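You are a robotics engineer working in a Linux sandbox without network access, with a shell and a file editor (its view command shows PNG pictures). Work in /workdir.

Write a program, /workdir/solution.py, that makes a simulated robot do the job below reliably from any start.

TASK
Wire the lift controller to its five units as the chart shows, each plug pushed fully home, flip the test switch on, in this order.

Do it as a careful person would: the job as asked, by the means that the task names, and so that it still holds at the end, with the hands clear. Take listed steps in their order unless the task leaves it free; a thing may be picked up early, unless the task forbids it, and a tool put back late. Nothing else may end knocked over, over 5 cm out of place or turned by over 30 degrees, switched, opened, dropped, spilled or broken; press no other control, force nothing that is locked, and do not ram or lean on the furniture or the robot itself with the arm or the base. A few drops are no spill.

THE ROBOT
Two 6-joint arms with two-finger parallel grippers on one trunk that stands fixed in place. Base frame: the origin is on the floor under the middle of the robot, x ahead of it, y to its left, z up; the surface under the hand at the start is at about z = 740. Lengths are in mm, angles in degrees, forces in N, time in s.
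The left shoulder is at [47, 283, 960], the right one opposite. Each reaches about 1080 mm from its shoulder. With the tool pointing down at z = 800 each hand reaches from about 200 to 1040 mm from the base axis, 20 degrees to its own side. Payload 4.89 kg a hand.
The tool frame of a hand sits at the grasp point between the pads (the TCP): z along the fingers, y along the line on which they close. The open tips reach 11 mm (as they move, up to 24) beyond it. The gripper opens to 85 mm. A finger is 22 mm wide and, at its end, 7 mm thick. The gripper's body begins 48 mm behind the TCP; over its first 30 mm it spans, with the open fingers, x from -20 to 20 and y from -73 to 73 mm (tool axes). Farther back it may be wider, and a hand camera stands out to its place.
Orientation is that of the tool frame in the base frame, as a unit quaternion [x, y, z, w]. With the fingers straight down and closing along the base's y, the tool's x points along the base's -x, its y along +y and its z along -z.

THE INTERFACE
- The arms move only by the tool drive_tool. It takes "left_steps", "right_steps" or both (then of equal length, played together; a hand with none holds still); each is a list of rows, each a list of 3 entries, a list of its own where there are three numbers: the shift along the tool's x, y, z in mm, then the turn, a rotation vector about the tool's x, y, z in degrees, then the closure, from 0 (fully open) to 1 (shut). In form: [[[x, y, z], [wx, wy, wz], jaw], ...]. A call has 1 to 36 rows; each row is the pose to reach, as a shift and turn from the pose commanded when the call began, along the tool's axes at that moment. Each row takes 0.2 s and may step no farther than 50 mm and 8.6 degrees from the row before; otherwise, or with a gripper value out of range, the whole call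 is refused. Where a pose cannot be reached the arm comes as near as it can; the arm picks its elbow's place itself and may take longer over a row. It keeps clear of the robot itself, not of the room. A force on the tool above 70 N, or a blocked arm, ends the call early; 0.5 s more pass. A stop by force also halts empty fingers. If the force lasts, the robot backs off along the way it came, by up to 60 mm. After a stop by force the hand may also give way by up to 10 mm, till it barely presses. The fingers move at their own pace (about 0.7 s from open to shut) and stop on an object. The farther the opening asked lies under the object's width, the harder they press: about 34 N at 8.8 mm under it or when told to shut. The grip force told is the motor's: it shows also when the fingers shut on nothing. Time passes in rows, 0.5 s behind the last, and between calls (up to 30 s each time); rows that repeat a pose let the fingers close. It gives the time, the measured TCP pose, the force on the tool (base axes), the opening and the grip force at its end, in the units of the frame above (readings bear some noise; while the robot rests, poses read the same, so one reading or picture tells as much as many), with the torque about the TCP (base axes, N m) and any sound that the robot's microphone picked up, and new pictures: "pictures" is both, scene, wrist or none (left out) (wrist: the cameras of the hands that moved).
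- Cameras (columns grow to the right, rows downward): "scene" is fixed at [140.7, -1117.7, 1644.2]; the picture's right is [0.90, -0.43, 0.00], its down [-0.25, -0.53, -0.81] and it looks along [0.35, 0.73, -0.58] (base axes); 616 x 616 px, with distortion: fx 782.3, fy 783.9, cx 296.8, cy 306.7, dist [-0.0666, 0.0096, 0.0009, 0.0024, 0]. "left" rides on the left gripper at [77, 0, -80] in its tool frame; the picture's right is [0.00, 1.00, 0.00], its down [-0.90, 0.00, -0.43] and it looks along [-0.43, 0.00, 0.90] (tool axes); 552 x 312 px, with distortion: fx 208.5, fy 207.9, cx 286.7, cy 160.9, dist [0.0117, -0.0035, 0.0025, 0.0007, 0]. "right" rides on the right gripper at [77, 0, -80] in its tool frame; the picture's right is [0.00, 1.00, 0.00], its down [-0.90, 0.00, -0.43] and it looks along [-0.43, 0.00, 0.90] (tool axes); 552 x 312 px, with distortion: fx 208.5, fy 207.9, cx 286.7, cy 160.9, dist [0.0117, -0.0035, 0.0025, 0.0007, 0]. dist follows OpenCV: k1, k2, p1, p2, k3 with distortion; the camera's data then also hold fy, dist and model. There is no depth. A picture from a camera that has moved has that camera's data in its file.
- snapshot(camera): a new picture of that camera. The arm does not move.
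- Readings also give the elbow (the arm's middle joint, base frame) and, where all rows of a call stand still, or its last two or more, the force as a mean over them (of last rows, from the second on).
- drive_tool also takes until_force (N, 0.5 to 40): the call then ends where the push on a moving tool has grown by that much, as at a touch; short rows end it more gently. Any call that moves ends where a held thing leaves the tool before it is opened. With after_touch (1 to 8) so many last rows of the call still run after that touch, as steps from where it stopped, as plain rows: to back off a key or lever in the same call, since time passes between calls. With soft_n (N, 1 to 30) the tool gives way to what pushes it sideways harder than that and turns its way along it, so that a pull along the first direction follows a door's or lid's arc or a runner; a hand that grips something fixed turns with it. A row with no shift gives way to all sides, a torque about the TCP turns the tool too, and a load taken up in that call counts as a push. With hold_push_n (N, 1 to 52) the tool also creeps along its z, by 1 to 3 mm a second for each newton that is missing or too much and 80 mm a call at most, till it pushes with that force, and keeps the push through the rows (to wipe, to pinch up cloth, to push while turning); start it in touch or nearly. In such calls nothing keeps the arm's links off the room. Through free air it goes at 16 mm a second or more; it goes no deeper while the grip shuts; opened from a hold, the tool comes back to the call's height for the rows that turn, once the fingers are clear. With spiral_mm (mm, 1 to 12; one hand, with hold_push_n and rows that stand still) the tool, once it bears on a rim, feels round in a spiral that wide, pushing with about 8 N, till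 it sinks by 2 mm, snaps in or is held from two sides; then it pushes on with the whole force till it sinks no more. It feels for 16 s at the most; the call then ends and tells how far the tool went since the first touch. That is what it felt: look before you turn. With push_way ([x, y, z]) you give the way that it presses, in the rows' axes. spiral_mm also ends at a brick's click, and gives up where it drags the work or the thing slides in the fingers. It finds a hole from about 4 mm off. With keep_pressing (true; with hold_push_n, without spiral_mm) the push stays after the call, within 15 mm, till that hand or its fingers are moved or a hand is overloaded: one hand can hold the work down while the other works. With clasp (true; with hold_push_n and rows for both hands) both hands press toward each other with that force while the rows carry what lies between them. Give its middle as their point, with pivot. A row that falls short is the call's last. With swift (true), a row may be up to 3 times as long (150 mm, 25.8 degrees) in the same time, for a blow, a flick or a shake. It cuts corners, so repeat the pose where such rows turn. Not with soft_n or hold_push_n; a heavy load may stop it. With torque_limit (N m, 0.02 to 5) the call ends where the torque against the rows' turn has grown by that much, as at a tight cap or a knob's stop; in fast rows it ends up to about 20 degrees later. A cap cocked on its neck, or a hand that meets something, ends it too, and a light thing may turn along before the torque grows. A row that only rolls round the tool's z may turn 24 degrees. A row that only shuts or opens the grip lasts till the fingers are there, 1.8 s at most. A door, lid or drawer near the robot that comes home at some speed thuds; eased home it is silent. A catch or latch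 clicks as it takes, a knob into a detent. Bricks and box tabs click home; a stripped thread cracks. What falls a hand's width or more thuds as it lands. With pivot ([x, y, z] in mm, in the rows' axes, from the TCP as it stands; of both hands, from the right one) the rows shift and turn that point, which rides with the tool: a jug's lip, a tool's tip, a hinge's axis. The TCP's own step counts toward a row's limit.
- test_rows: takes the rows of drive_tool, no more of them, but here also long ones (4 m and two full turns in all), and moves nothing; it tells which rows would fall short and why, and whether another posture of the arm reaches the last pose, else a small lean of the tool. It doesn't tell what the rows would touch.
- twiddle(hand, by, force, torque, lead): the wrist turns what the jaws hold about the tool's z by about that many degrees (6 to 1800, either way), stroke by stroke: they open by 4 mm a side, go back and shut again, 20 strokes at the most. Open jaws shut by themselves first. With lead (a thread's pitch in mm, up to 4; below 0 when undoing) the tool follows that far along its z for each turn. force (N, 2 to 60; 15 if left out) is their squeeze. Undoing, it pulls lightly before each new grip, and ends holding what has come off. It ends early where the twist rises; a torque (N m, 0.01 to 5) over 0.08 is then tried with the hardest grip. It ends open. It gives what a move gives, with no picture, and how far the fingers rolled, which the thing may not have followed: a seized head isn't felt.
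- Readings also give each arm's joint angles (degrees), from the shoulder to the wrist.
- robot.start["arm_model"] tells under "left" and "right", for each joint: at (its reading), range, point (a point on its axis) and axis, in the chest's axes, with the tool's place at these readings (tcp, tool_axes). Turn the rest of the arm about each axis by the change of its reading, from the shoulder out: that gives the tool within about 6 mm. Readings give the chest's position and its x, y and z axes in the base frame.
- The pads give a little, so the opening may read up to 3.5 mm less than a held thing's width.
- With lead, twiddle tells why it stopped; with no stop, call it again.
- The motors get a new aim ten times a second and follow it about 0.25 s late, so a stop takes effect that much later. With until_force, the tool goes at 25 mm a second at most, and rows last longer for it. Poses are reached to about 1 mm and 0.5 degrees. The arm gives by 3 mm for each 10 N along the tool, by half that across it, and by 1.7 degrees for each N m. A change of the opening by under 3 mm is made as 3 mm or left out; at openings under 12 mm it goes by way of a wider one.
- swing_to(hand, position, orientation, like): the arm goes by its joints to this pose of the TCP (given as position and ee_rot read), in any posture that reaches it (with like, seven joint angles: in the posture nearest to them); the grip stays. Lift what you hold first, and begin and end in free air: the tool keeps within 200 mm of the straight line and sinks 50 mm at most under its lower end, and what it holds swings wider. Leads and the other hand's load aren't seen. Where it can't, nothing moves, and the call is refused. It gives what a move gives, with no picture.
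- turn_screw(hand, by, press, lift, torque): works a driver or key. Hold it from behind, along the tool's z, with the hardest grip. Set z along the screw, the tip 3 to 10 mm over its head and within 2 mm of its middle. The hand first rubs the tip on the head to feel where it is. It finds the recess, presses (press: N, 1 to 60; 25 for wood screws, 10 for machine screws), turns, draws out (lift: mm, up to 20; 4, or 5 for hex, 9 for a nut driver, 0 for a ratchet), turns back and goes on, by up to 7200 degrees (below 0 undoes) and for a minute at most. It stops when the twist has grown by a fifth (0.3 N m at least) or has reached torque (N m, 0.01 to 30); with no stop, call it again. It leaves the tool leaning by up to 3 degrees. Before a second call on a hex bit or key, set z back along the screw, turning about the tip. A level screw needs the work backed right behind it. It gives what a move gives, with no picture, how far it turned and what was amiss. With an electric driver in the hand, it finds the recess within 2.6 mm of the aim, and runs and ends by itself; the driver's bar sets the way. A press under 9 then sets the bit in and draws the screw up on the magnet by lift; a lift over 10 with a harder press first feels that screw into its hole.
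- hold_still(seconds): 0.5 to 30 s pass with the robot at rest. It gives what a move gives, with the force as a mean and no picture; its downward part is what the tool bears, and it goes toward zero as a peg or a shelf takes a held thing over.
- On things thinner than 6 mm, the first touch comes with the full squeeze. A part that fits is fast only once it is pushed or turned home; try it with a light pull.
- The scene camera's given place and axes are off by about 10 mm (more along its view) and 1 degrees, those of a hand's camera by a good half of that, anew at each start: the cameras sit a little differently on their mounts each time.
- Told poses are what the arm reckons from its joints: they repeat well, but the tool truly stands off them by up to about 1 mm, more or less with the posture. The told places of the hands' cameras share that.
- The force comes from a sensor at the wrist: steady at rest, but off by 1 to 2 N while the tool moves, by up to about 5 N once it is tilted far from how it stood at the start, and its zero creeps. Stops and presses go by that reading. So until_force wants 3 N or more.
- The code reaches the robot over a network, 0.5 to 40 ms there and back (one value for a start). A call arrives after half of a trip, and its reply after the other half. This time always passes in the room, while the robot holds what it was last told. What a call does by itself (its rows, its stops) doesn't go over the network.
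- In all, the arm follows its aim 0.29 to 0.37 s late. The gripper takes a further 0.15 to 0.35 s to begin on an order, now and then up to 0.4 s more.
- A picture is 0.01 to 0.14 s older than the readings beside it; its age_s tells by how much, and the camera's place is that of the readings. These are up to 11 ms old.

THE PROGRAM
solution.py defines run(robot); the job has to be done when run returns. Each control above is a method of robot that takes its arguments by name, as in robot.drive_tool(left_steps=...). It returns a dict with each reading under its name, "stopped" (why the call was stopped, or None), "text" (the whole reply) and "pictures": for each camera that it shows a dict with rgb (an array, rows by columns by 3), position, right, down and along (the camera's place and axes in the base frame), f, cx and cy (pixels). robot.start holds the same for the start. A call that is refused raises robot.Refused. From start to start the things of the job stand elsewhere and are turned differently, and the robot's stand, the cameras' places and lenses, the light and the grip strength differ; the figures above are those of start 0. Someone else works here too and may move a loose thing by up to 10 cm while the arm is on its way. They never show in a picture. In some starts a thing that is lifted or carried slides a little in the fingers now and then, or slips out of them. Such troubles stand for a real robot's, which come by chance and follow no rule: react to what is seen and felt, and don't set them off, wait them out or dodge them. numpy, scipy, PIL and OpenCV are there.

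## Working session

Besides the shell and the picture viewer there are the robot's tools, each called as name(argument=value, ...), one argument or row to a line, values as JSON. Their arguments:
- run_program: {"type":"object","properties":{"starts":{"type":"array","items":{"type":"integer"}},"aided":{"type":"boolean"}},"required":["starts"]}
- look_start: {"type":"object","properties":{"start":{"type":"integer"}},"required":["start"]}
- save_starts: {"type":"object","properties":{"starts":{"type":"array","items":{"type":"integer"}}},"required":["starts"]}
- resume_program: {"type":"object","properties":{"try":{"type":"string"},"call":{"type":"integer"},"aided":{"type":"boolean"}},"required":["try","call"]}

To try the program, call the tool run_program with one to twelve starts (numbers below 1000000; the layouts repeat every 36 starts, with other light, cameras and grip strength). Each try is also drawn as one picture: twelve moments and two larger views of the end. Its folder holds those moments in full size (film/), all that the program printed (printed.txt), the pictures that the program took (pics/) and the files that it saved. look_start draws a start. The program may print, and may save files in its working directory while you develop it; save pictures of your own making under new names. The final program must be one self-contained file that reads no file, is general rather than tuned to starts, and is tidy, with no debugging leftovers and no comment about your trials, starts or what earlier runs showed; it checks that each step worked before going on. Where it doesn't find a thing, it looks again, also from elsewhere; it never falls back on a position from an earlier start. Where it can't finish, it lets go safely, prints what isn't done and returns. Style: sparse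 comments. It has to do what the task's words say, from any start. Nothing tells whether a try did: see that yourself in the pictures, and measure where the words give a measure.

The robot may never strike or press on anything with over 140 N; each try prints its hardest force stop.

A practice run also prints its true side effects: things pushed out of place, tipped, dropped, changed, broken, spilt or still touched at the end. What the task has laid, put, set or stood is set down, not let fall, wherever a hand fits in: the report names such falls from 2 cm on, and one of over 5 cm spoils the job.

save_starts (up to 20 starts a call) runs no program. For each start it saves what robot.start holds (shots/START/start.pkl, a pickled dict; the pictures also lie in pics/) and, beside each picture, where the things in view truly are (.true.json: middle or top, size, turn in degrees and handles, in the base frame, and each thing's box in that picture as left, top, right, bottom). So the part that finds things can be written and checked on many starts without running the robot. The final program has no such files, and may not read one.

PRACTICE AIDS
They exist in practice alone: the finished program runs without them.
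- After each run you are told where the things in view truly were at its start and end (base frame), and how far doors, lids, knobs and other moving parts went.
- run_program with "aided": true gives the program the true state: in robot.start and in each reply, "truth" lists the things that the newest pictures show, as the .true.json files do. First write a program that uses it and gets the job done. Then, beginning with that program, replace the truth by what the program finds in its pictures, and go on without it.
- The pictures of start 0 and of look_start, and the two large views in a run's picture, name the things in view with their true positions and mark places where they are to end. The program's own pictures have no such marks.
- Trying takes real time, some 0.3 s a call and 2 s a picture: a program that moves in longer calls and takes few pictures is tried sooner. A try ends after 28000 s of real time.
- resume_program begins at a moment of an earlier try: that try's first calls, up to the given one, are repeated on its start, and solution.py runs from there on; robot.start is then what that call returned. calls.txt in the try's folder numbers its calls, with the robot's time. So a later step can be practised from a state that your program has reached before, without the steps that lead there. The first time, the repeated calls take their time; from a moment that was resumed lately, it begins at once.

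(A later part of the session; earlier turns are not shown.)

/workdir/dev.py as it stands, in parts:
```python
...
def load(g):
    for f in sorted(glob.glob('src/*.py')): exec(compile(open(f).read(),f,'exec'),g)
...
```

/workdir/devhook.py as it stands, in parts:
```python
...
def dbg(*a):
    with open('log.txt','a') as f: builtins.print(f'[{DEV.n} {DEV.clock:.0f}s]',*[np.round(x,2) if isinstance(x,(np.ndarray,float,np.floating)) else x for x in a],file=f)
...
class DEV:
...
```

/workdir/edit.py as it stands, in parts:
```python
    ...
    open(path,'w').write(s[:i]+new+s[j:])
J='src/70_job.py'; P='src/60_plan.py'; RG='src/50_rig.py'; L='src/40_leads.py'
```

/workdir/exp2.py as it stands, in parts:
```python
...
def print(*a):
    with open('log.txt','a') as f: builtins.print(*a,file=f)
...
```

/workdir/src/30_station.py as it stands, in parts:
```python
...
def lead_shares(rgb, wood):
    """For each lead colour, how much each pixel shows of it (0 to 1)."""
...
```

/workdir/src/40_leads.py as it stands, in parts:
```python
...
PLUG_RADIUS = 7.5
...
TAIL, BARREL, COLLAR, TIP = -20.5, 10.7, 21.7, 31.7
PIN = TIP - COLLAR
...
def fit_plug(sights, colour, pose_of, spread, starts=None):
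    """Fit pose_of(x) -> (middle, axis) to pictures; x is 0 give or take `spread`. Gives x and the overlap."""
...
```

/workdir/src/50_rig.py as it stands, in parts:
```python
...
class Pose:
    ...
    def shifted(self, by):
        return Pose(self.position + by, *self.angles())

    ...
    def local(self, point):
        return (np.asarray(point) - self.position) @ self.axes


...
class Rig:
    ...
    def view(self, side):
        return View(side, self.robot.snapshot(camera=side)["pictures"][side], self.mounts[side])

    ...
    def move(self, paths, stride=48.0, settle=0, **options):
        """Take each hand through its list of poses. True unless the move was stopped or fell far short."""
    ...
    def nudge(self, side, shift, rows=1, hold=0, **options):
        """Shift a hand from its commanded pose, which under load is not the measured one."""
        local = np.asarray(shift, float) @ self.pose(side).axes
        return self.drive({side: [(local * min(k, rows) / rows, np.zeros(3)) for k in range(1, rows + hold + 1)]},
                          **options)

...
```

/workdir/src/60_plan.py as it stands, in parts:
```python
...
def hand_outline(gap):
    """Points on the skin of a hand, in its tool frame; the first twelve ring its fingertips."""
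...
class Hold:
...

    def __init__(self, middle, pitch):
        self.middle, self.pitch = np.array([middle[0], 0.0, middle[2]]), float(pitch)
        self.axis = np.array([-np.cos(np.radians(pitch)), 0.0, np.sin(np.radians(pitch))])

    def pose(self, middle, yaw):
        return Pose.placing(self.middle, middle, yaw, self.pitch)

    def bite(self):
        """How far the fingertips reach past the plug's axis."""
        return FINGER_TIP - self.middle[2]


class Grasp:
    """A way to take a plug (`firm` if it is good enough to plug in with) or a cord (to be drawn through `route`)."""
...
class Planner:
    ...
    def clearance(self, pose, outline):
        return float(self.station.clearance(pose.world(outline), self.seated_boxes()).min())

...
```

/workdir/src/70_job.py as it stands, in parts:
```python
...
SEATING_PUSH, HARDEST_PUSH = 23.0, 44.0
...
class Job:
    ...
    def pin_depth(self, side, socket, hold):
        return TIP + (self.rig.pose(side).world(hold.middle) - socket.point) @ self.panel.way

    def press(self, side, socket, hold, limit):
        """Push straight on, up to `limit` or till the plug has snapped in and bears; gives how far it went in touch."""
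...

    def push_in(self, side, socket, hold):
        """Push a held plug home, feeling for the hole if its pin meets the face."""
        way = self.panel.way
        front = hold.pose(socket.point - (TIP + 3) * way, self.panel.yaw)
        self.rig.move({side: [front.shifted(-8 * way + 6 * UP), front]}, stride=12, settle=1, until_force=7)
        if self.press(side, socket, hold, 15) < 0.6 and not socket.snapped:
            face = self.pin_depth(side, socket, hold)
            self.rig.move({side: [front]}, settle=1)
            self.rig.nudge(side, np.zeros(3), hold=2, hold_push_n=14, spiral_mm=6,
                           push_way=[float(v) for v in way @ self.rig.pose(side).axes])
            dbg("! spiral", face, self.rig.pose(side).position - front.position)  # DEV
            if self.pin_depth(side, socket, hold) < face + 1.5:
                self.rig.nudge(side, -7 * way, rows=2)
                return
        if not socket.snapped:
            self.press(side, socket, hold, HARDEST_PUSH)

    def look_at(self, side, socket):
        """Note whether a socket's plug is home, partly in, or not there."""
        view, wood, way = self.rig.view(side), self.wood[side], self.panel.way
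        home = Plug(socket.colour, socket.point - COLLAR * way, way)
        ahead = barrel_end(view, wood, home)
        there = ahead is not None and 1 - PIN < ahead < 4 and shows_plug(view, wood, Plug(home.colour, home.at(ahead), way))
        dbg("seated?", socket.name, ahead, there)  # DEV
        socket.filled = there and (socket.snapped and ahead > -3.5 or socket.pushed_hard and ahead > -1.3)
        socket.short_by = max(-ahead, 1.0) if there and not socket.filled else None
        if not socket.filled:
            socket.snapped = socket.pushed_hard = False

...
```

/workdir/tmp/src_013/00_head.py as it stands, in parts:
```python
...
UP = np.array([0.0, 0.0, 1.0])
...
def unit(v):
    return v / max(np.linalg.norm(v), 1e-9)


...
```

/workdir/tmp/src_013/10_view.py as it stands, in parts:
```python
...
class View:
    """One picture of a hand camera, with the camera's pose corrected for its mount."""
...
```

View /workdir/tmp/a.png

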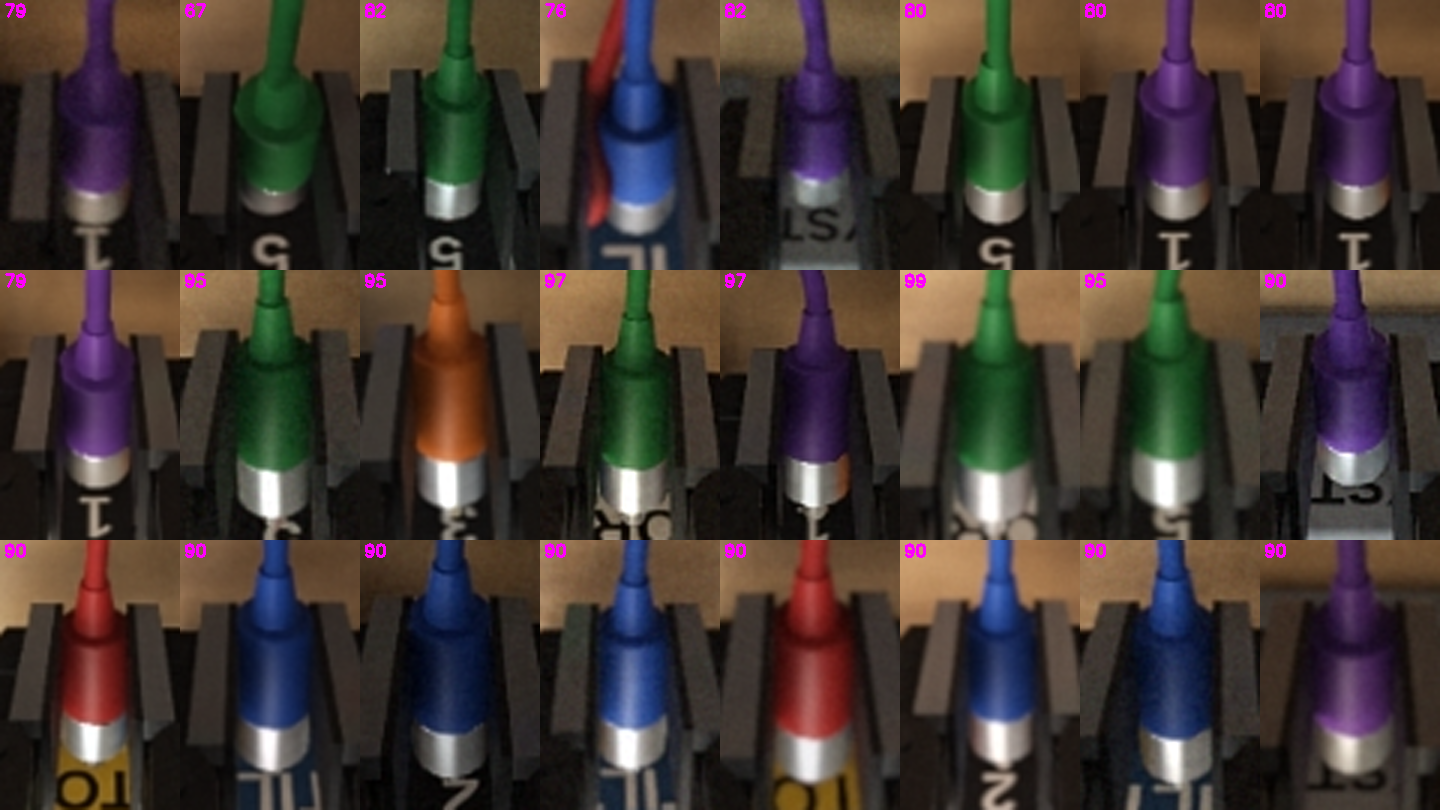

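```bash
cd /workdir && cat > t30.py <<'E'
from dev import *
load(globals())
import sys
D=pickle.load(open('tmp/inhand.pkl','rb'))
H=[d for d in D if d['high']]
class S:
    def __init__(s,view,wood):
        s.view=view; rgb=cv2.GaussianBlur(view.rgb,(0,0),0.55); s.hidden=np.zeros(rgb.shape[:2],bool); s.shares=lead_shares(rgb,wood)
res=[]
t0=time.time()
for d in H:
    v=View(d['side'],d['pic'],d['mount']); mid=d['pose']['position']+d['pose']['axes']@d['prior']['middle']; ax=d['pose']['axes']@d['prior']['axis']
    side=unit(np.cross(UP,ax)); up=np.cross(ax,side)
    def pose_of(x):
        t=np.radians(x[2]); return mid+x[0]*ax+x[1]*up+x[3]*side, np.cos(t)*ax+np.sin(t)*up
    x,ov=fit_plug([S(v,d['wood'])],d['colour'],pose_of,(4,2.5,12,1))
    t=np.radians(d['truth']['tilt']-90); tax=np.cos(t)*ax+np.sin(t)*up
    tm=np.array(d['truth']['centre'])-5.6*tax-mid
    res.append([*x,ov,tm@ax,tm@up,d['truth']['tilt']-90,d['ahead'] if d['ahead'] is not None else np.nan])
res=np.array(res); np.save('tmp/fit.npy',res); print((time.time()-t0)/len(H))
lev=np.abs(res[:,7])<=1
print('level: fit mean',res[lev,:5].mean(0),'sd',res[lev,:5].std(0),'true along/up',res[lev,5:7].mean(0),res[lev,5:7].std(0))
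print('tilt pct',np.percentile(res[lev,2],[0,1,5,50,95,99,100]))
for d,r in zip(H,res):
    if abs(r[7])>=4 or abs(r[2]-res[lev,2].mean())>4: print(d['run'],d['n'],d['colour'],r[:5],'true',r[5:])
E
python3 t30.py; grep -n "def lead_shares" -A22 src/30_station.py
```

```text
0.06171679627405454
level: fit mean [ 9.05 -8.87 14.96  0.12  0.86] sd [3.69 2.9  8.23 0.77 0.05] true along/up [-0.06 -0.11] [0.97 0.65]
tilt pct [-10.51  -1.02   1.49  15.08  27.45  37.44  39.94]
013_start0 68 orange [ 7.24 -7.17 10.51 -0.23  0.84] true [-0.16 -0.4   0.   -0.2 ]
013_start0 133 purple [ 6.55 -8.21 10.15 -0.16  0.92] true [-0.54  0.02  0.   -1.2 ]
013_start0 155 green [ 11.81 -12.02  23.41   0.06   0.87] true [-0.59  0.2   1.    0.2 ]
013_start0 173 red [ 5.87 -7.31  5.42 -0.09  0.9 ] true [ 0.13 -0.66  0.   -1.2 ]
013_start0 191 blue [ 4.15 -6.29 10.76  0.12  0.92] true [-1.88  0.01  0.   -1.8 ]
013_start1 16 purple [ 17.43 -13.45  10.83  -1.04   0.81] true [ 0.29 -0.64 -4.   -0.6 ]
013_start1 100 orange [12.22 -8.69 10.86 -0.64  0.81] true [ 2.71  0.41 -1.    3.2 ]
013_start1 164 green [ 17.69 -15.13   5.83   1.59   0.73] true [0.56 0.47 0.   0.2 ]
013_start1 223 green [ 13.51 -11.54  27.33  -0.76   0.82] true [ 0.74 -0.75  5.    1.8 ]
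013_start1 249 purple [ 13.1  -11.16  10.73   1.72   0.88] true [ -2.29   3.78 -11.     1.  ]
013_start11 17 purple [ 7.94 -6.94  8.77 -0.14  0.9 ] true [-0.98  0.64 -1.   -1.4 ]
013_start11 90 red [ 4.27 -5.48 10.43 -0.05  0.91] true [-0.49 -0.19  0.   -1.2 ]
013_start11 112 blue [ 3.1  -5.52  3.2   0.26  0.93] true [-2.49 -0.49 -1.   -3.  ]
013_start11 284 purple [ 7.76 -7.43 25.71 -0.21  0.89] true [ 0.95  0.64 -2.    0.4 ]
013_start2 72 orange [ 8.76 -5.5   3.43 -1.46  0.8 ] true [1.95 0.87 0.   3.2 ]
013_start2 88 purple [12.26 -8.98  5.83 -1.81  0.82] true [ 0.35 -0.3   0.    0.2 ]
013_start2 105 red [ 6.29 -5.55  3.5   1.14  0.91] true [0.39 0.11 0.   0.2 ]
013_start2 126 blue [ 8.23 -7.68  2.91  1.1   0.91] true [-0.17 -1.01  0.   -0.8 ]
013_start2 157 red [ 6.03 -7.38  6.48 -1.41  0.9 ] true [-0.55 -0.92  0.   -0.6 ]
013_start2 190 orange [ 6.67 -5.92  3.64  0.85  0.86] true [ 0.43  0.94 -2.    0.6 ]
013_start2 221 purple [ 5.14 -6.55  1.15 -1.16  0.9 ] true [-1.8  -0.01 -2.   -1.  ]
013_start24 16 red [ 4.08 -3.93 -0.32  0.51  0.92] true [-0.18 -0.12  0.   -0.2 ]
013_start24 94 orange [ 8.66 -7.74 10.67 -0.43  0.83] true [ 0.15 -0.15  0.    1.2 ]
013_start24 113 blue [ 7.15 -7.67  5.61  0.36  0.93] true [-1.16  0.12  0.   -1.  ]
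013_start24 136 red [ 5.34 -6.05 19.35 -0.14  0.92] true [-1.23  0.48  4.    0.4 ]
013_start24 166 green [ 6.96 -8.54  8.72 -0.42  0.86] true [-1.45  0.    1.   -0.6 ]
013_start24 207 green [ 13.98 -13.59  19.27   0.29   0.87] true [-0.65  0.07  0.   -0.6 ]
013_start24 230 blue [ 6.88 -7.97  8.74 -0.34  0.93] true [-0.71 -0.3   0.   -0.4 ]
013_start24 315 purple [ 11.57 -11.36  18.42  -0.49   0.85] true [-1.41  1.26 -5.    0.8 ]
013_start3 85 purple [ 13.25 -10.79  27.49   1.96   0.86] true [-0.28 -0.52  0.   -2.  ]
013_start3 106 blue [ 7.52 -8.5   8.53 -0.16  0.9 ] true [-0.84 -0.29  0.   -0.8 ]
013_start3 146 green [ 10.53 -10.48  23.64  -0.25   0.88] true [0.52 0.21 0.   0.2 ]
013_start3 201 blue [ 9.95 -9.13 21.29  2.14  0.91] true [ 0.22 -0.58  0.    0.2 ]
013_start3 222 red [ 6.32 -7.32 23.69 -0.25  0.89] true [-0.28 -0.31  0.   -0.6 ]
013_start3 247 green [11.48 -7.82 34.93 -0.56  0.85] true [2.1  0.68 3.   3.  ]
013_start31 16 purple [ 18.26 -13.1   37.64   1.1    0.79] true [ 0.33  0.17  0.   -0.4 ]
013_start31 100 red [ 8.66 -8.26 24.25 -0.34  0.9 ] true [0.98 0.5  0.   1.  ]
013_start31 119 green [ 13.88 -13.13  31.35  -0.39   0.81] true [ 0.17 -0.22  0.   -0.  ]
013_start31 141 purple [ 9.18 -9.04 23.43 -0.27  0.9 ] true [ 0.21 -0.35  0.   -0.  ]
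013_start31 190 blue [ 16.19 -13.84  10.32   0.79   0.8 ] true [ 0.83 -1.19  2.   -1.  ]
013_start31 209 green [ 14.03 -13.01  34.62  -0.53   0.8 ] true [ 0.19 -0.9   0.   -0.2 ]
013_start31 266 orange [ 7.9  -9.3  24.89 -0.58  0.84] true [ 1.05 -1.6   5.   -0.4 ]
013_start4 16 purple [13.44 -9.95 32.2   0.44  0.83] true [ 0.29 -0.72  0.    0.2 ]
013_start4 39 red [ 2.91 -2.82  3.29  0.74  0.88] true [-0.33 -0.32  0.    0.2 ]
013_start4 63 orange [ 4.68 -5.6  22.81 -0.1   0.71] true [1.12 0.54 0.   0.8 ]
013_start4 101 red [ 3.55 -4.8   6.07  0.04  0.85] true [-0.32 -0.82  0.   -1.2 ]
013_start4 119 blue [ 5.87 -6.07  2.55 -0.44  0.86] true [ 0.09  0.01  0.   -0.6 ]
013_start4 178 green [ 7.86 -8.18 25.05  0.73  0.9 ] true [-0.32 -0.86  0.   -0.6 ]
013_start5 16 red [ 6.15 -6.84  6.89  1.3   0.9 ] true [-1.05 -0.33  0.   -0.6 ]
013_start5 79 purple [ 18.25 -13.68  28.48   0.62   0.78] true [-0.8   0.12  1.   -0.6 ]
013_start5 145 purple [ 15.62 -14.27  23.97   1.34   0.82] true [-1.04 -0.09  0.   -0.8 ]
013_start5 168 green [ 16.69 -13.47  35.12   1.39   0.75] true [0.12 0.96 4.   1.6 ]
013_start5 187 red [ 8.95 -9.13 23.35  1.28  0.9 ] true [ 0.28 -0.51  0.   -0.  ]
013_start5 222 green [  7.23  -5.15 -12.37   1.2    0.88] true [ -4.91   8.29 -23.     0.2 ]
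013_start6 20 orange [ 6.42 -6.28  6.94  0.14  0.84] true [ 1.18 -0.39  0.    0.6 ]
013_start6 43 blue [ 4.06 -5.15  9.38  0.42  0.9 ] true [ 0.55  0.48  0.   -0.8 ]
013_start6 85 red [ 0.45 -2.73  7.16  1.08  0.89] true [-0.44  0.21  0.   -1.8 ]
013_start6 104 green [ 11.17 -10.48  25.45  -0.27   0.86] true [0.24 0.3  0.   0.2 ]
013_start6 126 red [ 5.29 -6.62  3.55 -0.4   0.87] true [ 0.33 -1.19  0.   -1.6 ]
013_start6 177 purple [ 4.19 -4.94  3.88  0.39  0.9 ] true [-2.28  0.37  0.   -1.8 ]
013_start7 32 red [ 6.33 -9.26  8.03  0.9   0.9 ] true [-0.47 -1.26  0.   -1.2 ]
013_start7 96 green [13.89 -9.15 14.63 -0.1   0.78] true [1.05 3.04 4.   4.4 ]
013_start7 110 green [ 8.83 -9.87  6.08  1.64  0.86] true [-1.72  3.3  -8.    0.4 ]
013_start7 134 blue [ 5.6  -8.5   4.98  0.9   0.91] true [-1.31 -0.28  0.   -1.6 ]
013_start7 155 green [ 14.72 -14.73  -0.7    1.53   0.78] true [-0.84  0.31  1.   -0.2 ]
013_start7 214 blue [ 6.07 -5.44  5.56 -0.14  0.93] true [-1.22  3.07 -7.    0.8 ]
013_start7 237 red [ 12.13 -11.17  21.47   1.32   0.86] true [ 2.67 -0.46 -1.    2.  ]
013_start8 38 blue [  8.73 -10.39   9.55  -1.3    0.89] true [-1.29  0.9  -2.   -1.2 ]
013_start8 76 red [ 7.41 -6.9   6.79  0.85  0.91] true [ 0.37  0.6  -1.    0.4 ]
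013_start8 93 blue [ 9.89 -9.48 10.06  0.77  0.92] true [-0.92  0.1   0.    0.2 ]
013_start8 111 purple [ 12.53 -12.22  22.98   1.19   0.89] true [-0.83 -0.52  0.   -0.6 ]
013_start8 130 green [ 12.53 -11.83  25.67   0.93   0.87] true [0.01 0.39 0.   0.2 ]
013_start8 152 red [ 8.05 -8.6   9.18 -1.57  0.91] true [0.8 0.5 0.  0.4]
013_start8 171 green [ 18.37 -15.34   1.62  -1.76   0.72] true [0.64 1.02 2.   1.2 ]
013_start8 195 orange [ 9.03 -9.55  9.92  1.01  0.87] true [ 0.36 -0.38 -1.    0.6 ]
016_start10 40 orange [ 9.77 -8.54 25.44 -0.36  0.79] true [0.99 0.49 0.   1.  ]
016_start10 84 blue [ 11.97 -12.09  19.71  -0.59   0.82] true [-0.06 -0.29  0.   -0.8 ]
016_start10 174 red [ 10.91 -11.14  22.02   0.05   0.86] true [-0.13 -0.52  0.    0.2 ]
016_start10 199 green [ 14.7  -14.16  25.74  -1.08   0.79] true [-0.65 -0.78  0.   -1.2 ]
016_start12 16 purple [ 14.58 -11.98  10.04  -0.63   0.81] true [-0.67 -0.72  0.   -1.4 ]
016_start12 36 blue [  9.75 -10.08  22.29   0.58   0.93] true [-0.2  -0.02  2.   -0.2 ]
016_start12 60 red [ 6.63 -7.8  21.53  0.72  0.92] true [ 0.05  0.23  0.   -0.6 ]
016_start12 82 purple [ 8.31 -8.74 27.21  0.2   0.88] true [ 0.32 -0.07  0.   -0.6 ]
016_start12 131 green [ 18.52 -14.37 -10.51   0.28   0.69] true [-1.12 -0.18 -1.   -1.4 ]
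016_start12 176 orange [ 7.7  -8.13 19.9   0.3   0.84] true [ 0.93 -0.22  0.    1.  ]
016_start12 229 red [ 8.41 -8.07 32.83 -0.02  0.85] true [0.97 0.05 4.   0.2 ]
016_start12 267 green [ 14.69 -12.43  39.94  -0.25   0.76] true [ 0.34 -0.03  1.    0.4 ]
016_start13 40 purple [ 17.7  -11.7   39.63  -0.02   0.78] true [ 0.23 -0.33  0.    1.  ]
016_start13 83 orange [10.58 -8.75 25.31  0.04  0.81] true [ 2.18 -0.23  0.    1.4 ]
016_start13 132 green [ 15.   -11.79  21.7    0.29   0.83] true [1.92 0.94 7.   3.4 ]
016_start13 156 green [ 14.81 -13.53   8.83   0.14   0.79] true [ 0.61 -0.26  0.   -0.2 ]
016_start13 180 red [ 8.43 -7.96 27.09  0.01  0.89] true [ 0.86 -0.38  0.    0.4 ]
016_start13 203 blue [ 12.28 -11.31  25.38  -0.12   0.88] true [ 0.32 -0.06  0.    0.6 ]
016_start13 270 orange [ 6.86 -7.51 19.95  0.19  0.84] true [0.69 0.3  4.   1.  ]
016_start14 86 green [ 16.88 -16.33  10.03   1.02   0.69] true [-1.25  0.62  0.   -0.4 ]
016_start14 106 purple [ 18.44 -13.74   9.74  -0.25   0.79] true [-0.65  0.38  0.   -0.6 ]
016_start14 127 orange [ 12.8  -11.88  21.1   -0.27   0.82] true [ 1.  -0.4  0.   0.6]
016_start14 151 red [ 7.15 -8.56 20.66 -0.11  0.92] true [-1.12  0.11  0.   -0.4 ]
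016_start14 226 purple [ 9.72 -8.4  18.67  0.84  0.79] true [-0.85  2.02  7.    2.  ]
016_start16 17 purple [12.5  -8.74 19.65 -0.69  0.82] true [ 0.15 -0.25  0.    0.2 ]
016_start16 39 blue [ 7.49 -8.03  9.95  0.8   0.87] true [-0.73 -0.11  0.   -0.6 ]
016_start16 62 red [ 6.79 -7.22 10.61  0.56  0.86] true [ 0.44 -0.16  0.   -0.2 ]
016_start16 108 purple [ 8.03 -7.33 27.28 -0.12  0.86] true [ 0.12 -0.03  0.   -0.  ]
016_start16 132 orange [ 9.66 -9.68 19.41  0.6   0.82] true [ 1.09 -0.28  0.    1.  ]
016_start16 222 red [ 4.17 -4.01  8.3   0.05  0.89] true [-0.34 -0.39  0.    0.2 ]
016_start16 245 green [ 8.71 -8.25 25.29 -0.06  0.88] true [-0.65 -0.3  -1.   -0.  ]
016_start17 19 red [ 3.73 -3.99 26.71  0.42  0.9 ] true [-0.2   0.31  0.    0.4 ]
016_start17 60 green [  8.89 -10.85  23.63   0.38   0.85] true [-0.74  0.08  0.   -1.  ]
016_start17 83 red [ 2.21 -3.77  0.96  0.53  0.92] true [-0.97 -0.57  0.   -1.4 ]
016_start17 208 purple [ 4.47 -4.14  1.5   0.49  0.86] true [-0.09 -0.61  1.   -1.8 ]
016_start17 229 orange [ 6.14 -5.49  5.06  0.56  0.8 ] true [0.39 0.36 0.   0.4 ]
016_start18 75 orange [ 5.82 -4.63  0.7  -1.04  0.84] true [ 1.81  0.51 -2.    1.2 ]
016_start18 98 purple [ 8.46 -8.97 19.3  -1.03  0.92] true [-0.5   0.11  0.   -1.2 ]
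016_start18 140 green [ 2.31 -2.32  9.75 -1.26  0.88] true [-5.79  4.9   1.    0.8 ]
016_start18 186 purple [ 14.86 -11.41  23.08   0.61   0.84] true [-0.52  0.21  0.   -1.2 ]
016_start19 17 orange [ 6.51 -5.71  0.84  0.18  0.85] true [ 0.94 -0.3   0.    0.6 ]
016_start19 40 blue [ 7.9  -8.52 24.55  1.81  0.91] true [-1.26 -0.29  0.   -0.8 ]
016_start19 65 green [ 13.26 -11.7   27.8    0.54   0.83] true [ 0.7  -0.95  0.   -0.4 ]
016_start19 86 purple [10.27 -9.08 22.8   1.88  0.87] true [-1.38 -0.43  0.   -1.6 ]
016_start19 129 purple [ 5.92 -6.35 25.61  0.19  0.92] true [-1.36 -0.23  0.   -0.8 ]
016_start19 153 green [ 11.25 -11.76  24.99   0.33   0.86] true [-0.56 -0.7   0.   -1.8 ]
016_start19 188 red [ 5.65 -5.17  3.68  0.12  0.87] true [ 0.36 -0.97  0.   -0.2 ]
016_start19 208 red [ 6.91 -5.93 10.15  0.07  0.88] true [ 0.39 -0.61  0.    0.6 ]
016_start19 232 blue [14.5  -9.55 43.49  1.3   0.8 ] true [  3.11   0.42 -14.     1.8 ]
016_start19 259 blue [ 6.67 -6.9   4.49  0.32  0.89] true [-1.33 -0.41  0.   -1.6 ]
016_start20 17 orange [ 7.31 -5.56 21.39 -1.16  0.79] true [ 2.35 -0.02  4.    2.8 ]
016_start20 42 blue [10.25 -8.81 19.13 -1.01  0.88] true [0.72 0.44 0.   0.2 ]
016_start20 102 orange [ 9.96 -8.81 23.86 -0.86  0.79] true [1.47 0.19 0.   1.  ]
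016_start20 151 red [ 4.86 -3.74  2.67 -0.22  0.86] true [ 0.05 -0.27  0.    0.6 ]
016_start20 195 red [ 3.84 -3.29  4.55 -0.86  0.87] true [-0.41 -0.1   0.    0.4 ]
016_start20 252 green [10.16 -8.44 27.29 -1.06  0.84] true [ 0.87 -0.27  0.    0.8 ]
016_start22 36 red [ 7.88 -8.39 22.03  0.02  0.91] true [-0.33 -0.22  1.   -0.2 ]
016_start22 81 orange [ 9.66 -9.16 25.06  0.24  0.82] true [0.36 0.4  0.   1.2 ]
016_start22 116 orange [ 1.9  -7.    1.43 -0.49  0.77] true [-3.9   0.21  0.   -4.4 ]
016_start22 129 green [ 14.17 -13.29  23.13   0.07   0.79] true [-0.94 -0.32  0.   -1.2 ]
016_start22 232 green [ 12.59 -13.14   7.58  -0.1    0.8 ] true [ 0.06  0.12  0.   -0.4 ]
016_start22 257 orange [11.29 -9.97 25.72 -0.79  0.79] true [1.39 0.05 0.   1.2 ]
016_start9 16 blue [ 4.12 -4.77  0.47  0.4   0.9 ] true [-1.09 -0.14  1.   -1.  ]
016_start9 37 red [ 2.41 -2.75  0.63 -0.09  0.91] true [ 0.05  0.03  0.   -0.2 ]
016_start9 82 purple [ 8.71 -6.76 10.62  0.17  0.89] true [-1.27  0.07  0.   -1.6 ]
016_start9 151 red [ 5.35 -6.58 10.3   0.03  0.91] true [-0.22 -0.79  0.   -1.6 ]
016_start9 177 purple [ 2.57 -3.12  0.48 -0.02  0.9 ] true [-0.08 -0.09  0.   -1.  ]
018_start21 40 red [ 1.91 -0.95 -7.8   0.06  0.92] true [0.65 0.1  0.   0.2 ]
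018_start21 103 orange [ 9.12 -8.52  4.24  1.51  0.9 ] true [ 0.62 -1.08  0.    0.2 ]
018_start21 123 blue [ 7.02 -7.04  0.45  0.2   0.91] true [ 0.59 -0.68  0.   -0.8 ]
018_start21 173 green [ 9.87 -7.44 29.63  0.14  0.89] true [0.93 1.66 9.   2.2 ]
018_start21 217 red [ 1.61 -2.15 -6.54  1.41  0.9 ] true [ 0.21 -0.53  0.   -1.2 ]
018_start21 286 orange [ 6.29 -5.37  0.1   0.27  0.86] true [ 2.48 -0.74  1.    1.  ]
018_start23 16 red [ 7.71 -7.97 19.97  0.01  0.92] true [-0.13 -0.49  0.    0.2 ]
018_start23 100 purple [ 12.   -11.08  21.54  -0.22   0.88] true [ 0.42 -0.41  0.    0.6 ]
018_start23 122 blue [ 7.83 -7.74 10.85 -0.62  0.92] true [-0.35  0.13  0.   -0.2 ]
018_start23 154 purple [ 14.01 -11.27  36.48   1.36   0.85] true [-1.01  0.87  0.   -0.6 ]
018_start23 180 green [ 14.34 -13.95   5.74   1.94   0.78] true [-0.17  0.2   0.   -0.8 ]
018_start23 275 green [ 15.02 -12.62   3.58  -0.33   0.78] true [ 0.54 -0.52 -1.   -0.4 ]
018_start23 312 orange [ 9.21 -9.05  8.75  1.43  0.81] true [ 0.73 -0.27  0.   -0.2 ]
018_start25 16 purple [ 16.92 -11.86  26.4   -0.47   0.8 ] true [-0.27  0.34  1.    0.6 ]
018_start25 101 orange [10.01 -8.55 26.44 -0.83  0.81] true [1.55 0.61 0.   1.2 ]
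018_start25 175 red [10.41 -9.54 25.   -0.09  0.89] true [ 0.33 -0.12  0.    1.4 ]
018_start25 243 green [ 16.93 -15.02   2.57  -0.49   0.71] true [-0.43 -0.08  0.   -0.2 ]
018_start25 273 green [ 12.11 -12.87  10.78  -0.11   0.8 ] true [-0.2   0.29  0.   -0.2 ]
018_start25 307 blue [ 11.67 -11.41  23.84  -0.46   0.88] true [-0.35  0.3   0.   -0.2 ]
018_start26 16 red [ 11.87 -11.82  20.4   -0.19   0.87] true [ 0.5  -1.18  0.   -0.4 ]
018_start26 101 purple [11.51 -9.7  10.39  0.89  0.88] true [-2.09  2.52 -8.   -0.2 ]
018_start26 147 purple [ 15.49 -14.03   8.01  -0.28   0.83] true [-1.24 -0.21  0.   -0.4 ]
018_start26 169 green [ 20.81 -16.9    2.61  -0.81   0.67] true [-0.5  -0.68  0.   -0.4 ]
018_start26 245 orange [ 7.65 -9.99 20.8   0.34  0.88] true [ 0.56 -0.29  3.   -0.6 ]
018_start27 40 red [ 10.51 -10.6   20.77  -1.12   0.91] true [ 0.75 -0.22  0.    0.6 ]
018_start27 64 purple [ 16.   -12.85  27.44   0.39   0.81] true [ 0.89 -1.23  0.   -0.2 ]
018_start27 87 orange [ 9.39 -8.46 29.32  0.26  0.83] true [ 1.77 -0.8   0.    0.8 ]
018_start27 182 orange [ 9.1  -9.29  8.6  -0.77  0.84] true [ 0.93  0.23 -1.    1.2 ]
018_start27 217 red [ 7.7  -9.4  10.29 -0.73  0.92] true [ 0.41 -1.08  0.   -0.8 ]
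018_start28 16 purple [ 15.41 -12.37  20.42   0.32   0.82] true [-0.64 -0.48  0.   -0.8 ]
018_start28 36 orange [ 7.94 -6.98  9.85  0.73  0.83] true [ 1.11 -0.54  2.    1.2 ]
018_start28 58 red [ 4.38 -4.63  3.64  1.6   0.89] true [ 0.16  0.15  0.   -0.2 ]
018_start28 80 blue [ 11.14 -11.04  27.32   0.56   0.88] true [-0.53  0.21  0.    0.4 ]
018_start28 131 blue [ 7.06 -6.79  3.43  1.32  0.9 ] true [ 0.22 -0.5   0.   -0.2 ]
018_start28 206 green [ 8.79 -7.53  3.69  0.69  0.92] true [ -1.07   4.07 -10.     1.6 ]
018_start28 329 purple [ 5.74 -5.34  0.58  0.72  0.91] true [ -3.23   3.66 -10.     0.6 ]
018_start28 351 purple [ 7.02 -6.98  5.3   0.84  0.9 ] true [ -3.78   4.05 -10.     0.4 ]
018_start28 378 purple [ 5.29 -4.61 -0.48  1.04  0.92] true [ -3.01   3.96 -11.     0.4 ]
018_start28 400 purple [ 6.6  -7.61  3.2   1.15  0.9 ] true [ -3.8    3.83 -10.    -0.4 ]
018_start28 426 purple [ 7.01 -7.22  2.3   0.79  0.89] true [ -3.14   3.84 -12.    -0.  ]
018_start28 446 purple [ 2.67 -1.82 -5.63  0.5   0.92] true [ -4.01   5.29 -11.     0.6 ]
018_start28 472 purple [ 7.87 -7.7   5.49  0.8   0.91] true [ -2.78   3.77 -12.     0.4 ]
018_start28 494 purple [ 6.6  -6.77  9.13  0.58  0.91] true [-3.49  3.14 -8.    0.4 ]
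018_start30 41 blue [ 8.37 -7.57  7.92  0.47  0.92] true [-1.01  0.14  0.    0.2 ]
018_start30 65 green [ 13.75 -12.28  21.36  -0.15   0.87] true [-0.25  0.11  0.    0.4 ]
018_start30 109 green [ 11.01 -10.77  20.34  -1.51   0.82] true [0.13 0.08 1.   0.6 ]
018_start30 133 blue [ 8.02 -7.57 22.76 -0.74  0.91] true [0.34 0.21 0.   0.6 ]
018_start30 157 orange [ 9.67 -7.71  9.66 -1.04  0.87] true [ 1.93 -0.2   0.    1.8 ]
018_start30 221 red [ 5.49 -5.56  8.32 -1.11  0.9 ] true [ 0.01 -0.28  0.    0.4 ]
018_start30 264 orange [ 10.71 -10.02  22.     0.28   0.84] true [ 1.12 -0.29  1.    1.  ]
018_start32 16 purple [12.09 -8.91 31.17 -0.41  0.87] true [ 0.71 -0.28  4.    0.8 ]
018_start32 75 orange [ 4.61 -3.46  5.98 -0.66  0.83] true [ 1.96 -0.21  1.    1.6 ]
018_start32 100 red [ 4.23 -4.75  4.24  0.54  0.92] true [-0.72  0.48  0.   -0.6 ]
018_start32 123 red [ 2.75 -2.68  1.28 -0.55  0.9 ] true [-0.18  0.18  0.   -0.  ]
018_start32 194 orange [ 8.93 -9.6  19.64  0.53  0.84] true [-0.08  0.52  0.    0.2 ]
018_start32 258 green [ 7.51 -8.06 25.94 -0.49  0.88] true [-0.65 -1.01  5.   -0.6 ]
018_start33 16 purple [ 14.06 -10.76  25.69  -0.47   0.81] true [ 0.28 -0.02  0.   -0.  ]
018_start33 40 orange [10.65 -9.61 23.67 -0.37  0.81] true [ 0.98 -0.89  0.    0.8 ]
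018_start33 92 purple [ 10.78 -10.35  23.01   1.02   0.9 ] true [ 0.3   0.62  0.   -0.  ]
018_start33 141 blue [ 8.29 -8.54 10.51  0.93  0.92] true [-0.38  0.11  0.   -1.  ]
018_start33 162 red [ 6.03 -5.91 10.25  1.06  0.89] true [-0.34  0.51  0.    0.2 ]
018_start33 251 blue [ 9.09 -8.21 24.93  0.84  0.92] true [-0.9   1.53 -1.    0.4 ]
018_start34 40 blue [ 8.22 -7.12  4.88 -0.33  0.88] true [ 0.34 -0.58  0.    0.2 ]
018_start34 94 blue [ 6.77 -5.03  9.48  0.03  0.89] true [0.35 0.79 0.   1.4 ]
018_start34 116 purple [ 4.29 -2.86  4.6  -0.16  0.91] true [0.61 0.52 0.   0.8 ]
018_start34 164 red [ 2.73 -0.93 -1.09  0.05  0.91] true [0.03 0.2  1.   1.6 ]
018_start34 200 orange [ 5.94 -4.32  3.84 -0.62  0.8 ] true [ 1.86 -0.68  0.    1.8 ]
018_start34 225 red [ 3.04 -2.62 -0.64 -0.04  0.89] true [ 0.04 -0.58  0.   -0.  ]
018_start35 16 red [ 4.48 -4.98 29.62 -0.01  0.91] true [ 0.83 -0.16  1.   -0.  ]
018_start35 57 orange [ 6.5 -8.1 25.2 -0.   0.9] true [ 1.09  0.02  0.   -0.  ]
018_start35 83 blue [ 5.98 -5.64 25.48  1.03  0.92] true [-0.21 -0.2   0.    0.4 ]
018_start35 110 green [ 9.34 -9.56 23.57  1.22  0.86] true [ 0.81 -0.98  0.   -0.  ]
018_start35 136 purple [ 2.61 -3.8  28.95  0.12  0.92] true [-0.21 -0.48  0.   -1.  ]
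018_start35 160 blue [ 4.3  -5.32 22.91 -0.2   0.91] true [ 0.17  0.32  0.   -0.8 ]
018_start35 184 green [ 10.58 -11.43   7.78   0.02   0.82] true [ 0.74 -0.78  0.   -1.4 ]
018_start35 205 red [ 3.88 -4.05 30.51  0.7   0.91] true [ 0.89 -1.08  4.    0.2 ]
018_start35 229 purple [11.81 -9.33 27.74  0.74  0.82] true [-0.13  0.2   0.    0.2 ]
018_start35 250 orange [ 7.66 -6.89  6.76  0.99  0.87] true [1.19 0.06 0.   1.  ]
018_start42 17 orange [ 9.88 -9.58  7.35 -0.23  0.84] true [1.39 0.38 0.   1.8 ]
018_start42 42 purple [  9.87 -11.59  21.51  -0.54   0.91] true [-0.44 -0.7   0.   -0.6 ]
018_start42 81 purple [ 18.03 -12.93  38.44  -0.05   0.83] true [-0.27 -0.2   0.    0.4 ]
018_start42 105 orange [ 9.   -7.52 10.68  0.23  0.85] true [1.14 0.29 0.   1.2 ]
018_start42 126 red [ 5.99 -6.3   2.76 -0.32  0.9 ] true [ 0.51 -0.2   0.    0.6 ]
018_start42 150 red [ 5.19 -6.93  3.98 -0.4   0.93] true [-0.88 -0.17 -1.   -0.8 ]
018_start42 173 blue [10.17 -8.58 28.24 -0.02  0.91] true [0.49 0.42 0.   1.2 ]
018_start42 199 green [  8.78 -10.29  20.37  -0.34   0.91] true [-0.89  0.1   0.   -0.4 ]
28:def lead_shares(rgb, wood):
29-    """For each lead colour, how much each pixel shows of it (0 to 1)."""
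30-    tint = chroma(rgb, wood)
31-    size = np.maximum(np.linalg.norm(tint, axis=-1), 1e-6)
32-    lit = np.clip((rgb.max(-1) - 28) / 20, 0, 1)
33-    gloss = rgb.max(-1) > min(1.12 * wood.max(), 235)
34-    disc = cv2.getStructuringElement(cv2.MORPH_ELLIPSE, (11, 11))
35-    shares = {}
36-    for name, colour in LEAD_COLOURS.items():
37-        amount = tint @ unit(np.array(colour, np.float32))
38-        low, high = LEAD_RAMPS[name]
39-        in_hue = np.clip((amount / size - 0.86) / 0.06, 0, 1)
40-        share = (np.clip((amount - low) / (high - low), 0, 1) * in_hue * lit).astype(np.float32)
41-        shares[name] = np.where(gloss & (amount > 0.3 * low), cv2.morphologyEx(share, cv2.MORPH_CLOSE, disc), share)
42-    return shares
43-
44-
45-def name_units(colours, wood):
46-    """The kind of unit that each of five colours stands for, or None if one fits no kind."""
47-    colours = np.array(colours, float)
48-    bright = np.log(colours.max(1) + 6)
49-    names = list(UNIT_KINDS)
50-    tint = chroma(colours, wood) - NEUTRAL
```

```bash
cd /workdir && cat > t31.py <<'E'
from dev import *
import re
D=pickle.load(open('tmp/inhand.pkl','rb'))
rows=[]
for d in D:
    if d['high'] and d['next'] and 'pressed' in d['next'][0]:
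        l=d['next'][0].split('snap')[0]
        tr=[(float(a),float(b)) for a,b in re.findall(r'(-?\d+\.\d):(-?\d+)',l)]
        t=[a for a,b in tr if b>3]
        if t and 'snap' not in d['next'][0]: rows.append((t[0],tr[-1][0]-t[0],tr[-1][1],d['truth']['tilt'],d['run'],d['n'],any('spiral' in x for x in d['next'])))
print(len(rows))
for r in sorted(rows):
    if r[0]>4.5 or r[1]<1.1: print('%.1f %.1f'%r[:2],*r[2:])
E
python3 t31.py
```

```text
264
-0.3 0.1 17.0 86 013_start1 16 True
2.9 0.1 19.0 97 016_start13 132 True
3.0 0.1 18.0 99 018_start21 173 True
3.5 0.0 19.0 97 016_start14 226 True
4.9 6.0 12.0 90 013_start24 94 False
5.1 0.0 16.0 93 013_start11 155 False
5.5 1.6 16.0 94 016_start13 270 False
5.5 4.6 10.0 91 013_start24 166 False
5.7 -0.1 16.0 78 018_start28 426 True
6.0 4.2 13.0 94 013_start24 136 False
6.2 1.5 15.0 85 013_start24 315 False
6.2 1.6 17.0 82 018_start26 101 False
6.4 0.0 17.0 91 016_start18 140 True
6.4 0.1 16.0 80 018_start28 206 True
6.4 3.7 9.0 90 013_start2 72 False
6.4 4.8 11.0 91 013_start0 113 False
6.5 0.0 17.0 80 018_start28 400 True
6.5 0.3 16.0 82 013_start7 110 False
6.5 1.2 15.0 83 013_start7 214 False
6.5 1.2 15.0 90 013_start11 131 False
6.5 2.9 15.0 89 013_start1 199 False
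6.6 0.0 17.0 79 018_start28 378 True
6.6 0.7 15.0 79 013_start1 249 False
6.7 1.3 19.0 82 018_start28 494 False
6.8 0.1 17.0 78 018_start28 472 True
6.8 0.2 16.0 80 018_start28 351 True
6.8 0.4 17.0 80 018_start28 329 True
7.5 0.1 16.0 79 018_start28 446 True
8.1 0.0 17.0 67 013_start5 222 False
```

```bash
cd /workdir && cat edit.py mkres.py callno.py; cp -r src tmp/src_018; python3 - <<'E'
import re
p='src/70_job.py'; s=open(p).read()
a=s.index('    def push_in('); b=s.index('    def look_at(')
s=s[:a]+'''    def feel_for_hole(self, side, socket, hold, front):
        """Spiral a pin that has met the face; True if it went in."""
        face = self.pin_depth(side, socket, hold)
        self.rig.move({side: [front]}, settle=1)
        self.rig.nudge(side, np.zeros(3), hold=2, hold_push_n=14, spiral_mm=6,
                       push_way=[float(v) for v in self.panel.way @ self.rig.pose(side).axes])
        dbg("! spiral", face, self.rig.pose(side).position - front.position)  # DEV
        return self.pin_depth(side, socket, hold) > face + 1.5

    def push_in(self, side, socket, hold):
        """Push a held plug home. One that jams in the mouth of the hole leans in the fingers, and is levelled."""
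        way = self.panel.way
        for lean in (10, 0):
            front = hold.pose(socket.point - (TIP + 3) * way, self.panel.yaw)
            if self.planner.clearance(front.shifted(PIN * way), hand_outline(2 * PLUG_RADIUS)) < 0 and not lean:
                return
            self.rig.move({side: [front.shifted(-8 * way + 6 * UP), front]}, stride=12, settle=1, until_force=7)
            if self.press(side, socket, hold, 15) > 0.8 or socket.snapped or self.feel_for_hole(side, socket, hold, front):
                if not socket.snapped:
                    self.press(side, socket, hold, HARDEST_PUSH)
                return
            jammed = self.rig.pose(side)
            self.rig.nudge(side, -12 * way, rows=2)
            if lean:
                hold.lean(np.copysign(lean, jammed.position[2] - front.position[2]), jammed.local(socket.point + 3 * way))
                dbg("! lean", hold.pitch, hold.middle)  # DEV

'''+s[b:]
open(p,'w').write(s)
p='src/60_plan.py'; s=open(p).read()
old=s[s.index('    def __init__(self, middle, pitch):'):s.index('    def pose(self, middle, yaw):')]
s=s.replace(old,'''    def __init__(self, middle, pitch):
        self.middle, self.pitch = np.array([middle[0], 0.0, middle[2]]), float(pitch)

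    @property
    def axis(self):
        return np.array([-np.cos(np.radians(self.pitch)), 0.0, np.sin(np.radians(self.pitch))])

    def lean(self, droop, tip):
        """Allow for a plug whose nose droops, with its pin's tip at a point of the tool frame."""
        self.pitch += droop
        self.middle = tip * [1, 0, 1] - TIP * self.axis

''')
open(p,'w').write(s)
E
python3 mkres.py runs/018_start28 322
```

```text
def sub(path, old, new):
    s=open(path).read()
    assert s.count(old)==1, (path, s.count(old), old[:70])
    open(path,'w').write(s.replace(old,new))
def between(path, a, b, new):
    s=open(path).read()
    assert s.count(a)==1 and (b is None or s.count(b)>=1), (path,a,b)
    i=s.index(a); j=len(s) if b is None else s.index(b,i+1)
    open(path,'w').write(s[:i]+new+s[j:])
J='src/70_job.py'; P='src/60_plan.py'; RG='src/50_rig.py'; L='src/40_leads.py'
"""mkres.py RUNDIR n [steps]: program that goes on from drive-call n of a run (before its next snapshot)"""
from dev import *
import sys,base64
d,n=sys.argv[1],int(sys.argv[2]); R=records(d)
start={k:v for k,v in R[0]['reply'].items() if k not in('pictures','truth')}
setup=[r for r in R if r.get('tag')=='setup'][0]
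filled=([r['filled'] for r in R if r.get('tag')=='survey' and r['n']<=n] or [[False]*10])[-1]
if len(sys.argv)>3 and sys.argv[3]=='all': filled=[True]*10
calls=[r for r in R[1:] if r['kind']=='call']; call=[k for k,r in enumerate(calls) if r['n']==n][0]+1
blob=base64.b64encode(pickle.dumps((start,setup,filled))).decode()
src=''.join(open(f).read() for f in sorted(glob.glob('src/*.py')))+'\n\n'+open('devhook.py').read()+f'''
def run(robot):
    import base64
    start,setup,filled=pickle.loads(base64.b64decode("{blob}"))
    robot=DEV(robot); now=robot.start; robot.start=start
    job=Job(robot); job.rig.reading=now; job.rig.mounts=setup['mounts']; job.wood=setup['wood']
    job.rig.asked_gap={{s:WORK_GAP for s in SIDES}}
    P=np.array(setup['points']); st=Station.__new__(Station); st.panel=Panel(P[np.argsort(-P[:,1])]); st.boxes=setup['station']; st.ports=P[::2]; st.middle=float(st.panel.along(P[4]))
    job.station,job.panel=st,st.panel
    names='port 1,JOYSTICK,port 2,TILT,port 3,BEACON,port 4,STOP,port 5,HORN'.split(','); cols='purple blue orange red green'.split()
    job.sockets=[Socket(names[k],cols[k//2],P[k]) for k in range(10)]
    for s,f in zip(job.sockets,filled): s.filled=s.snapped=f
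    job.planner=Planner(job.rig,st,job.sockets)
    keep("setup",**{{k:v for k,v in setup.items() if k not in ('kind','tag','n')}})
    try:
        if not all(filled): job.wire()
        job.switch_on()
    except (Failed, robot.Refused) as error:
        print("Stopped:", error)
    job.stand_clear(); job.report()
    for s in SIDES: job.rig.view(s)
'''
compile(src,'solution.py','exec'); open('solution.py','w').write(src); print('call',call,filled)
from dev import *
import sys
R=records(sys.argv[1]); calls=[r for r in R[1:] if r['kind']=='call']
for n in sys.argv[2:]: print(n,[k for k,r in enumerate(calls) if r['n']==int(n)][0]+1)
call 412 [False, True, True, True, True, True, True, True, True, True]
```

resume_program(
  try="018_start28",
  call=412,
  aided=true,
)

```text
start 28: the program ran to its end; ended at 845 s after 87 calls; force stops 0; side effects: none; picture: runs/019_start28/film.png
truly, at the start (base frame, mm): red lead middle [551.0, -9.0, 743.0]; red plug middle [562.0, 284.0, 747.0], turned 4.0 degrees; red plug middle [539.0, -303.0, 747.0], turned 0.0 degrees; blue lead middle [600.0, 84.0, 743.0]; blue plug middle [591.0, 377.0, 747.0], turned 10.0 degrees; blue plug middle [609.0, -210.0, 747.0], turned 4.0 degrees; green lead middle [678.0, 28.0, 743.0]; green plug middle [676.0, 321.0, 747.0], turned -176.0 degrees; green plug middle [704.0, -261.0, 747.0], turned 8.0 degrees; orange lead middle [767.0, 38.0, 743.0]; orange plug middle [765.0, -256.0, 747.0], turned 85.0 degrees; orange plug middle [767.0, 331.0, 747.0], turned 2.0 degrees; purple lead middle [728.0, 113.0, 745.0]; purple plug middle [675.0, -174.0, 747.0], turned 163.0 degrees; purple plug middle [733.0, 405.0, 747.0], turned -6.0 degrees; test switch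 middle [865.0, 25.0, 833.0], turned to 0.0 degrees (shut 0.0, open 90.0)
truly, at the end (base frame, mm): red lead middle [702.0, -54.0, 763.0]; red plug middle [798.0, 56.0, 785.0], turned -91.0 degrees; red plug middle [798.0, -274.0, 785.0], turned 106.0 degrees; blue lead middle [668.0, -18.0, 759.0]; blue plug middle [799.0, 145.0, 785.0], turned -29.0 degrees; blue plug middle [799.0, -185.0, 785.0], turned -91.0 degrees; green lead middle [662.0, -62.0, 764.0]; green plug middle [799.0, 10.0, 785.0], turned 90.0 degrees; green plug middle [799.0, -95.0, 785.0], turned 90.0 degrees; orange lead middle [666.0, 177.0, 755.0]; orange plug middle [799.0, 100.0, 784.0], turned 104.0 degrees; orange plug middle [799.0, 315.0, 784.0], turned 80.0 degrees; purple lead middle [690.0, 319.0, 757.0]; purple plug middle [798.0, 190.0, 784.0], turned -93.0 degrees; purple plug middle [798.0, 446.0, 784.0], turned -90.0 degrees; test switch middle [865.0, 25.0, 833.0], turned to 90.0 degrees (shut 0.0, open 90.0)
truly, parts that move: test switch turns from 0 (shut) to 90 (open) degrees: 0 at the start, 0 to 90 on the way, 90 at the end
All five leads are in and the test switch is on.
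```

```bash
cd /workdir && grep -E "=== doing|pressed|spiral|lean|seated|in hand|>>" runs/019_start28/log.txt | cut -c1-200 | head -30; python3 mkres.py runs/018_start21 166;  grep -n -E "=== doing|spiral" runs/018_start21/log.txt | cut -c1-100
```

```text
[0 727s] === doing port 1 purple left plug
[6 737s] in hand 0.4
[7 744s] in hand 0.4
[12 751s] pressed port 1 -2.5:0 0.9:0 4.3:3 4.4:13 5.0:17 [-16.6   1.3   5.3]
[15 761s]    >> ['the left tool went since the first touch: [2.5, -0.9, 3.0]', 'stopped in row 3 (left hand): it sank and bears again, or is held from two sides; the commanded pose is now the measured
[15 761s] ! spiral 5.08 [ 9.79 -1.37  2.43]
[22 770s] pressed port 1 6.8:1 6.8:14 6.8:21 6.8:27 7.3:30 7.9:36 8.0:40 8.0:47 [-46.6   4.3   7.6]
[23 771s] seated? port 1 0.4 True
[26 777s] seated? port 1 -7.2 True
[26 777s] === doing port 1 purple press home
[34 788s]    >> ['heard: snap']
[37 792s] pressed port 1 2.5:3 3.7:13 3.9:17 4.8:20 snap 7.7:18 8.2:22 8.3:23 8.3:26 [-26.1   1.5   4.7]
[41 799s] seated? port 1 -1.6 True
[41 799s] === doing inspection
[42 801s] seated? STOP -0.8 True
[43 803s] seated? TILT 0.2 True
[45 806s] seated? HORN -0.0 True
[47 811s] seated? port 5 -0.0 True
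[48 813s] seated? port 4 -0.6 True
[49 814s] seated? port 3 -0.4 True
[50 816s] seated? port 2 -0.2 True
[51 817s] seated? port 1 -1.6 True
[52 819s] seated? BEACON -0.8 True
[53 821s] seated? JOYSTICK -1.6 True
[59 833s]    >> ['heard: click', 'stopped in row 15 (left hand): the torque grew by the amount asked; the commanded pose is now the measured one']
call 219 [True, True, True, True, False, True, False, True, False, False]
41:[10 33s] === doing JOYSTICK purple left plug
79:[34 78s] === doing STOP red right plug
114:[59 130s] === doing port 2 blue left plug
146:[85 185s] === doing BEACON orange left plug
176:[97 220s] === doing BEACON orange left plug
204:[117 263s] === doing TILT blue right plug
230:[141 312s] === doing port 1 purple right plug
252:[166 366s] === doing HORN green right plug
262:[182 414s] ! spiral 3.25 [10.65  0.4  -5.34]
266:[195 433s] === doing HORN green press home
278:[210 457s] === doing port 4 red left plug
295:[236 511s] === doing port 5 green left plug
309:[262 571s] === doing port 3 orange left tow
320:[279 610s] === doing port 3 orange right plug
332:[303 659s] === doing inspection
```

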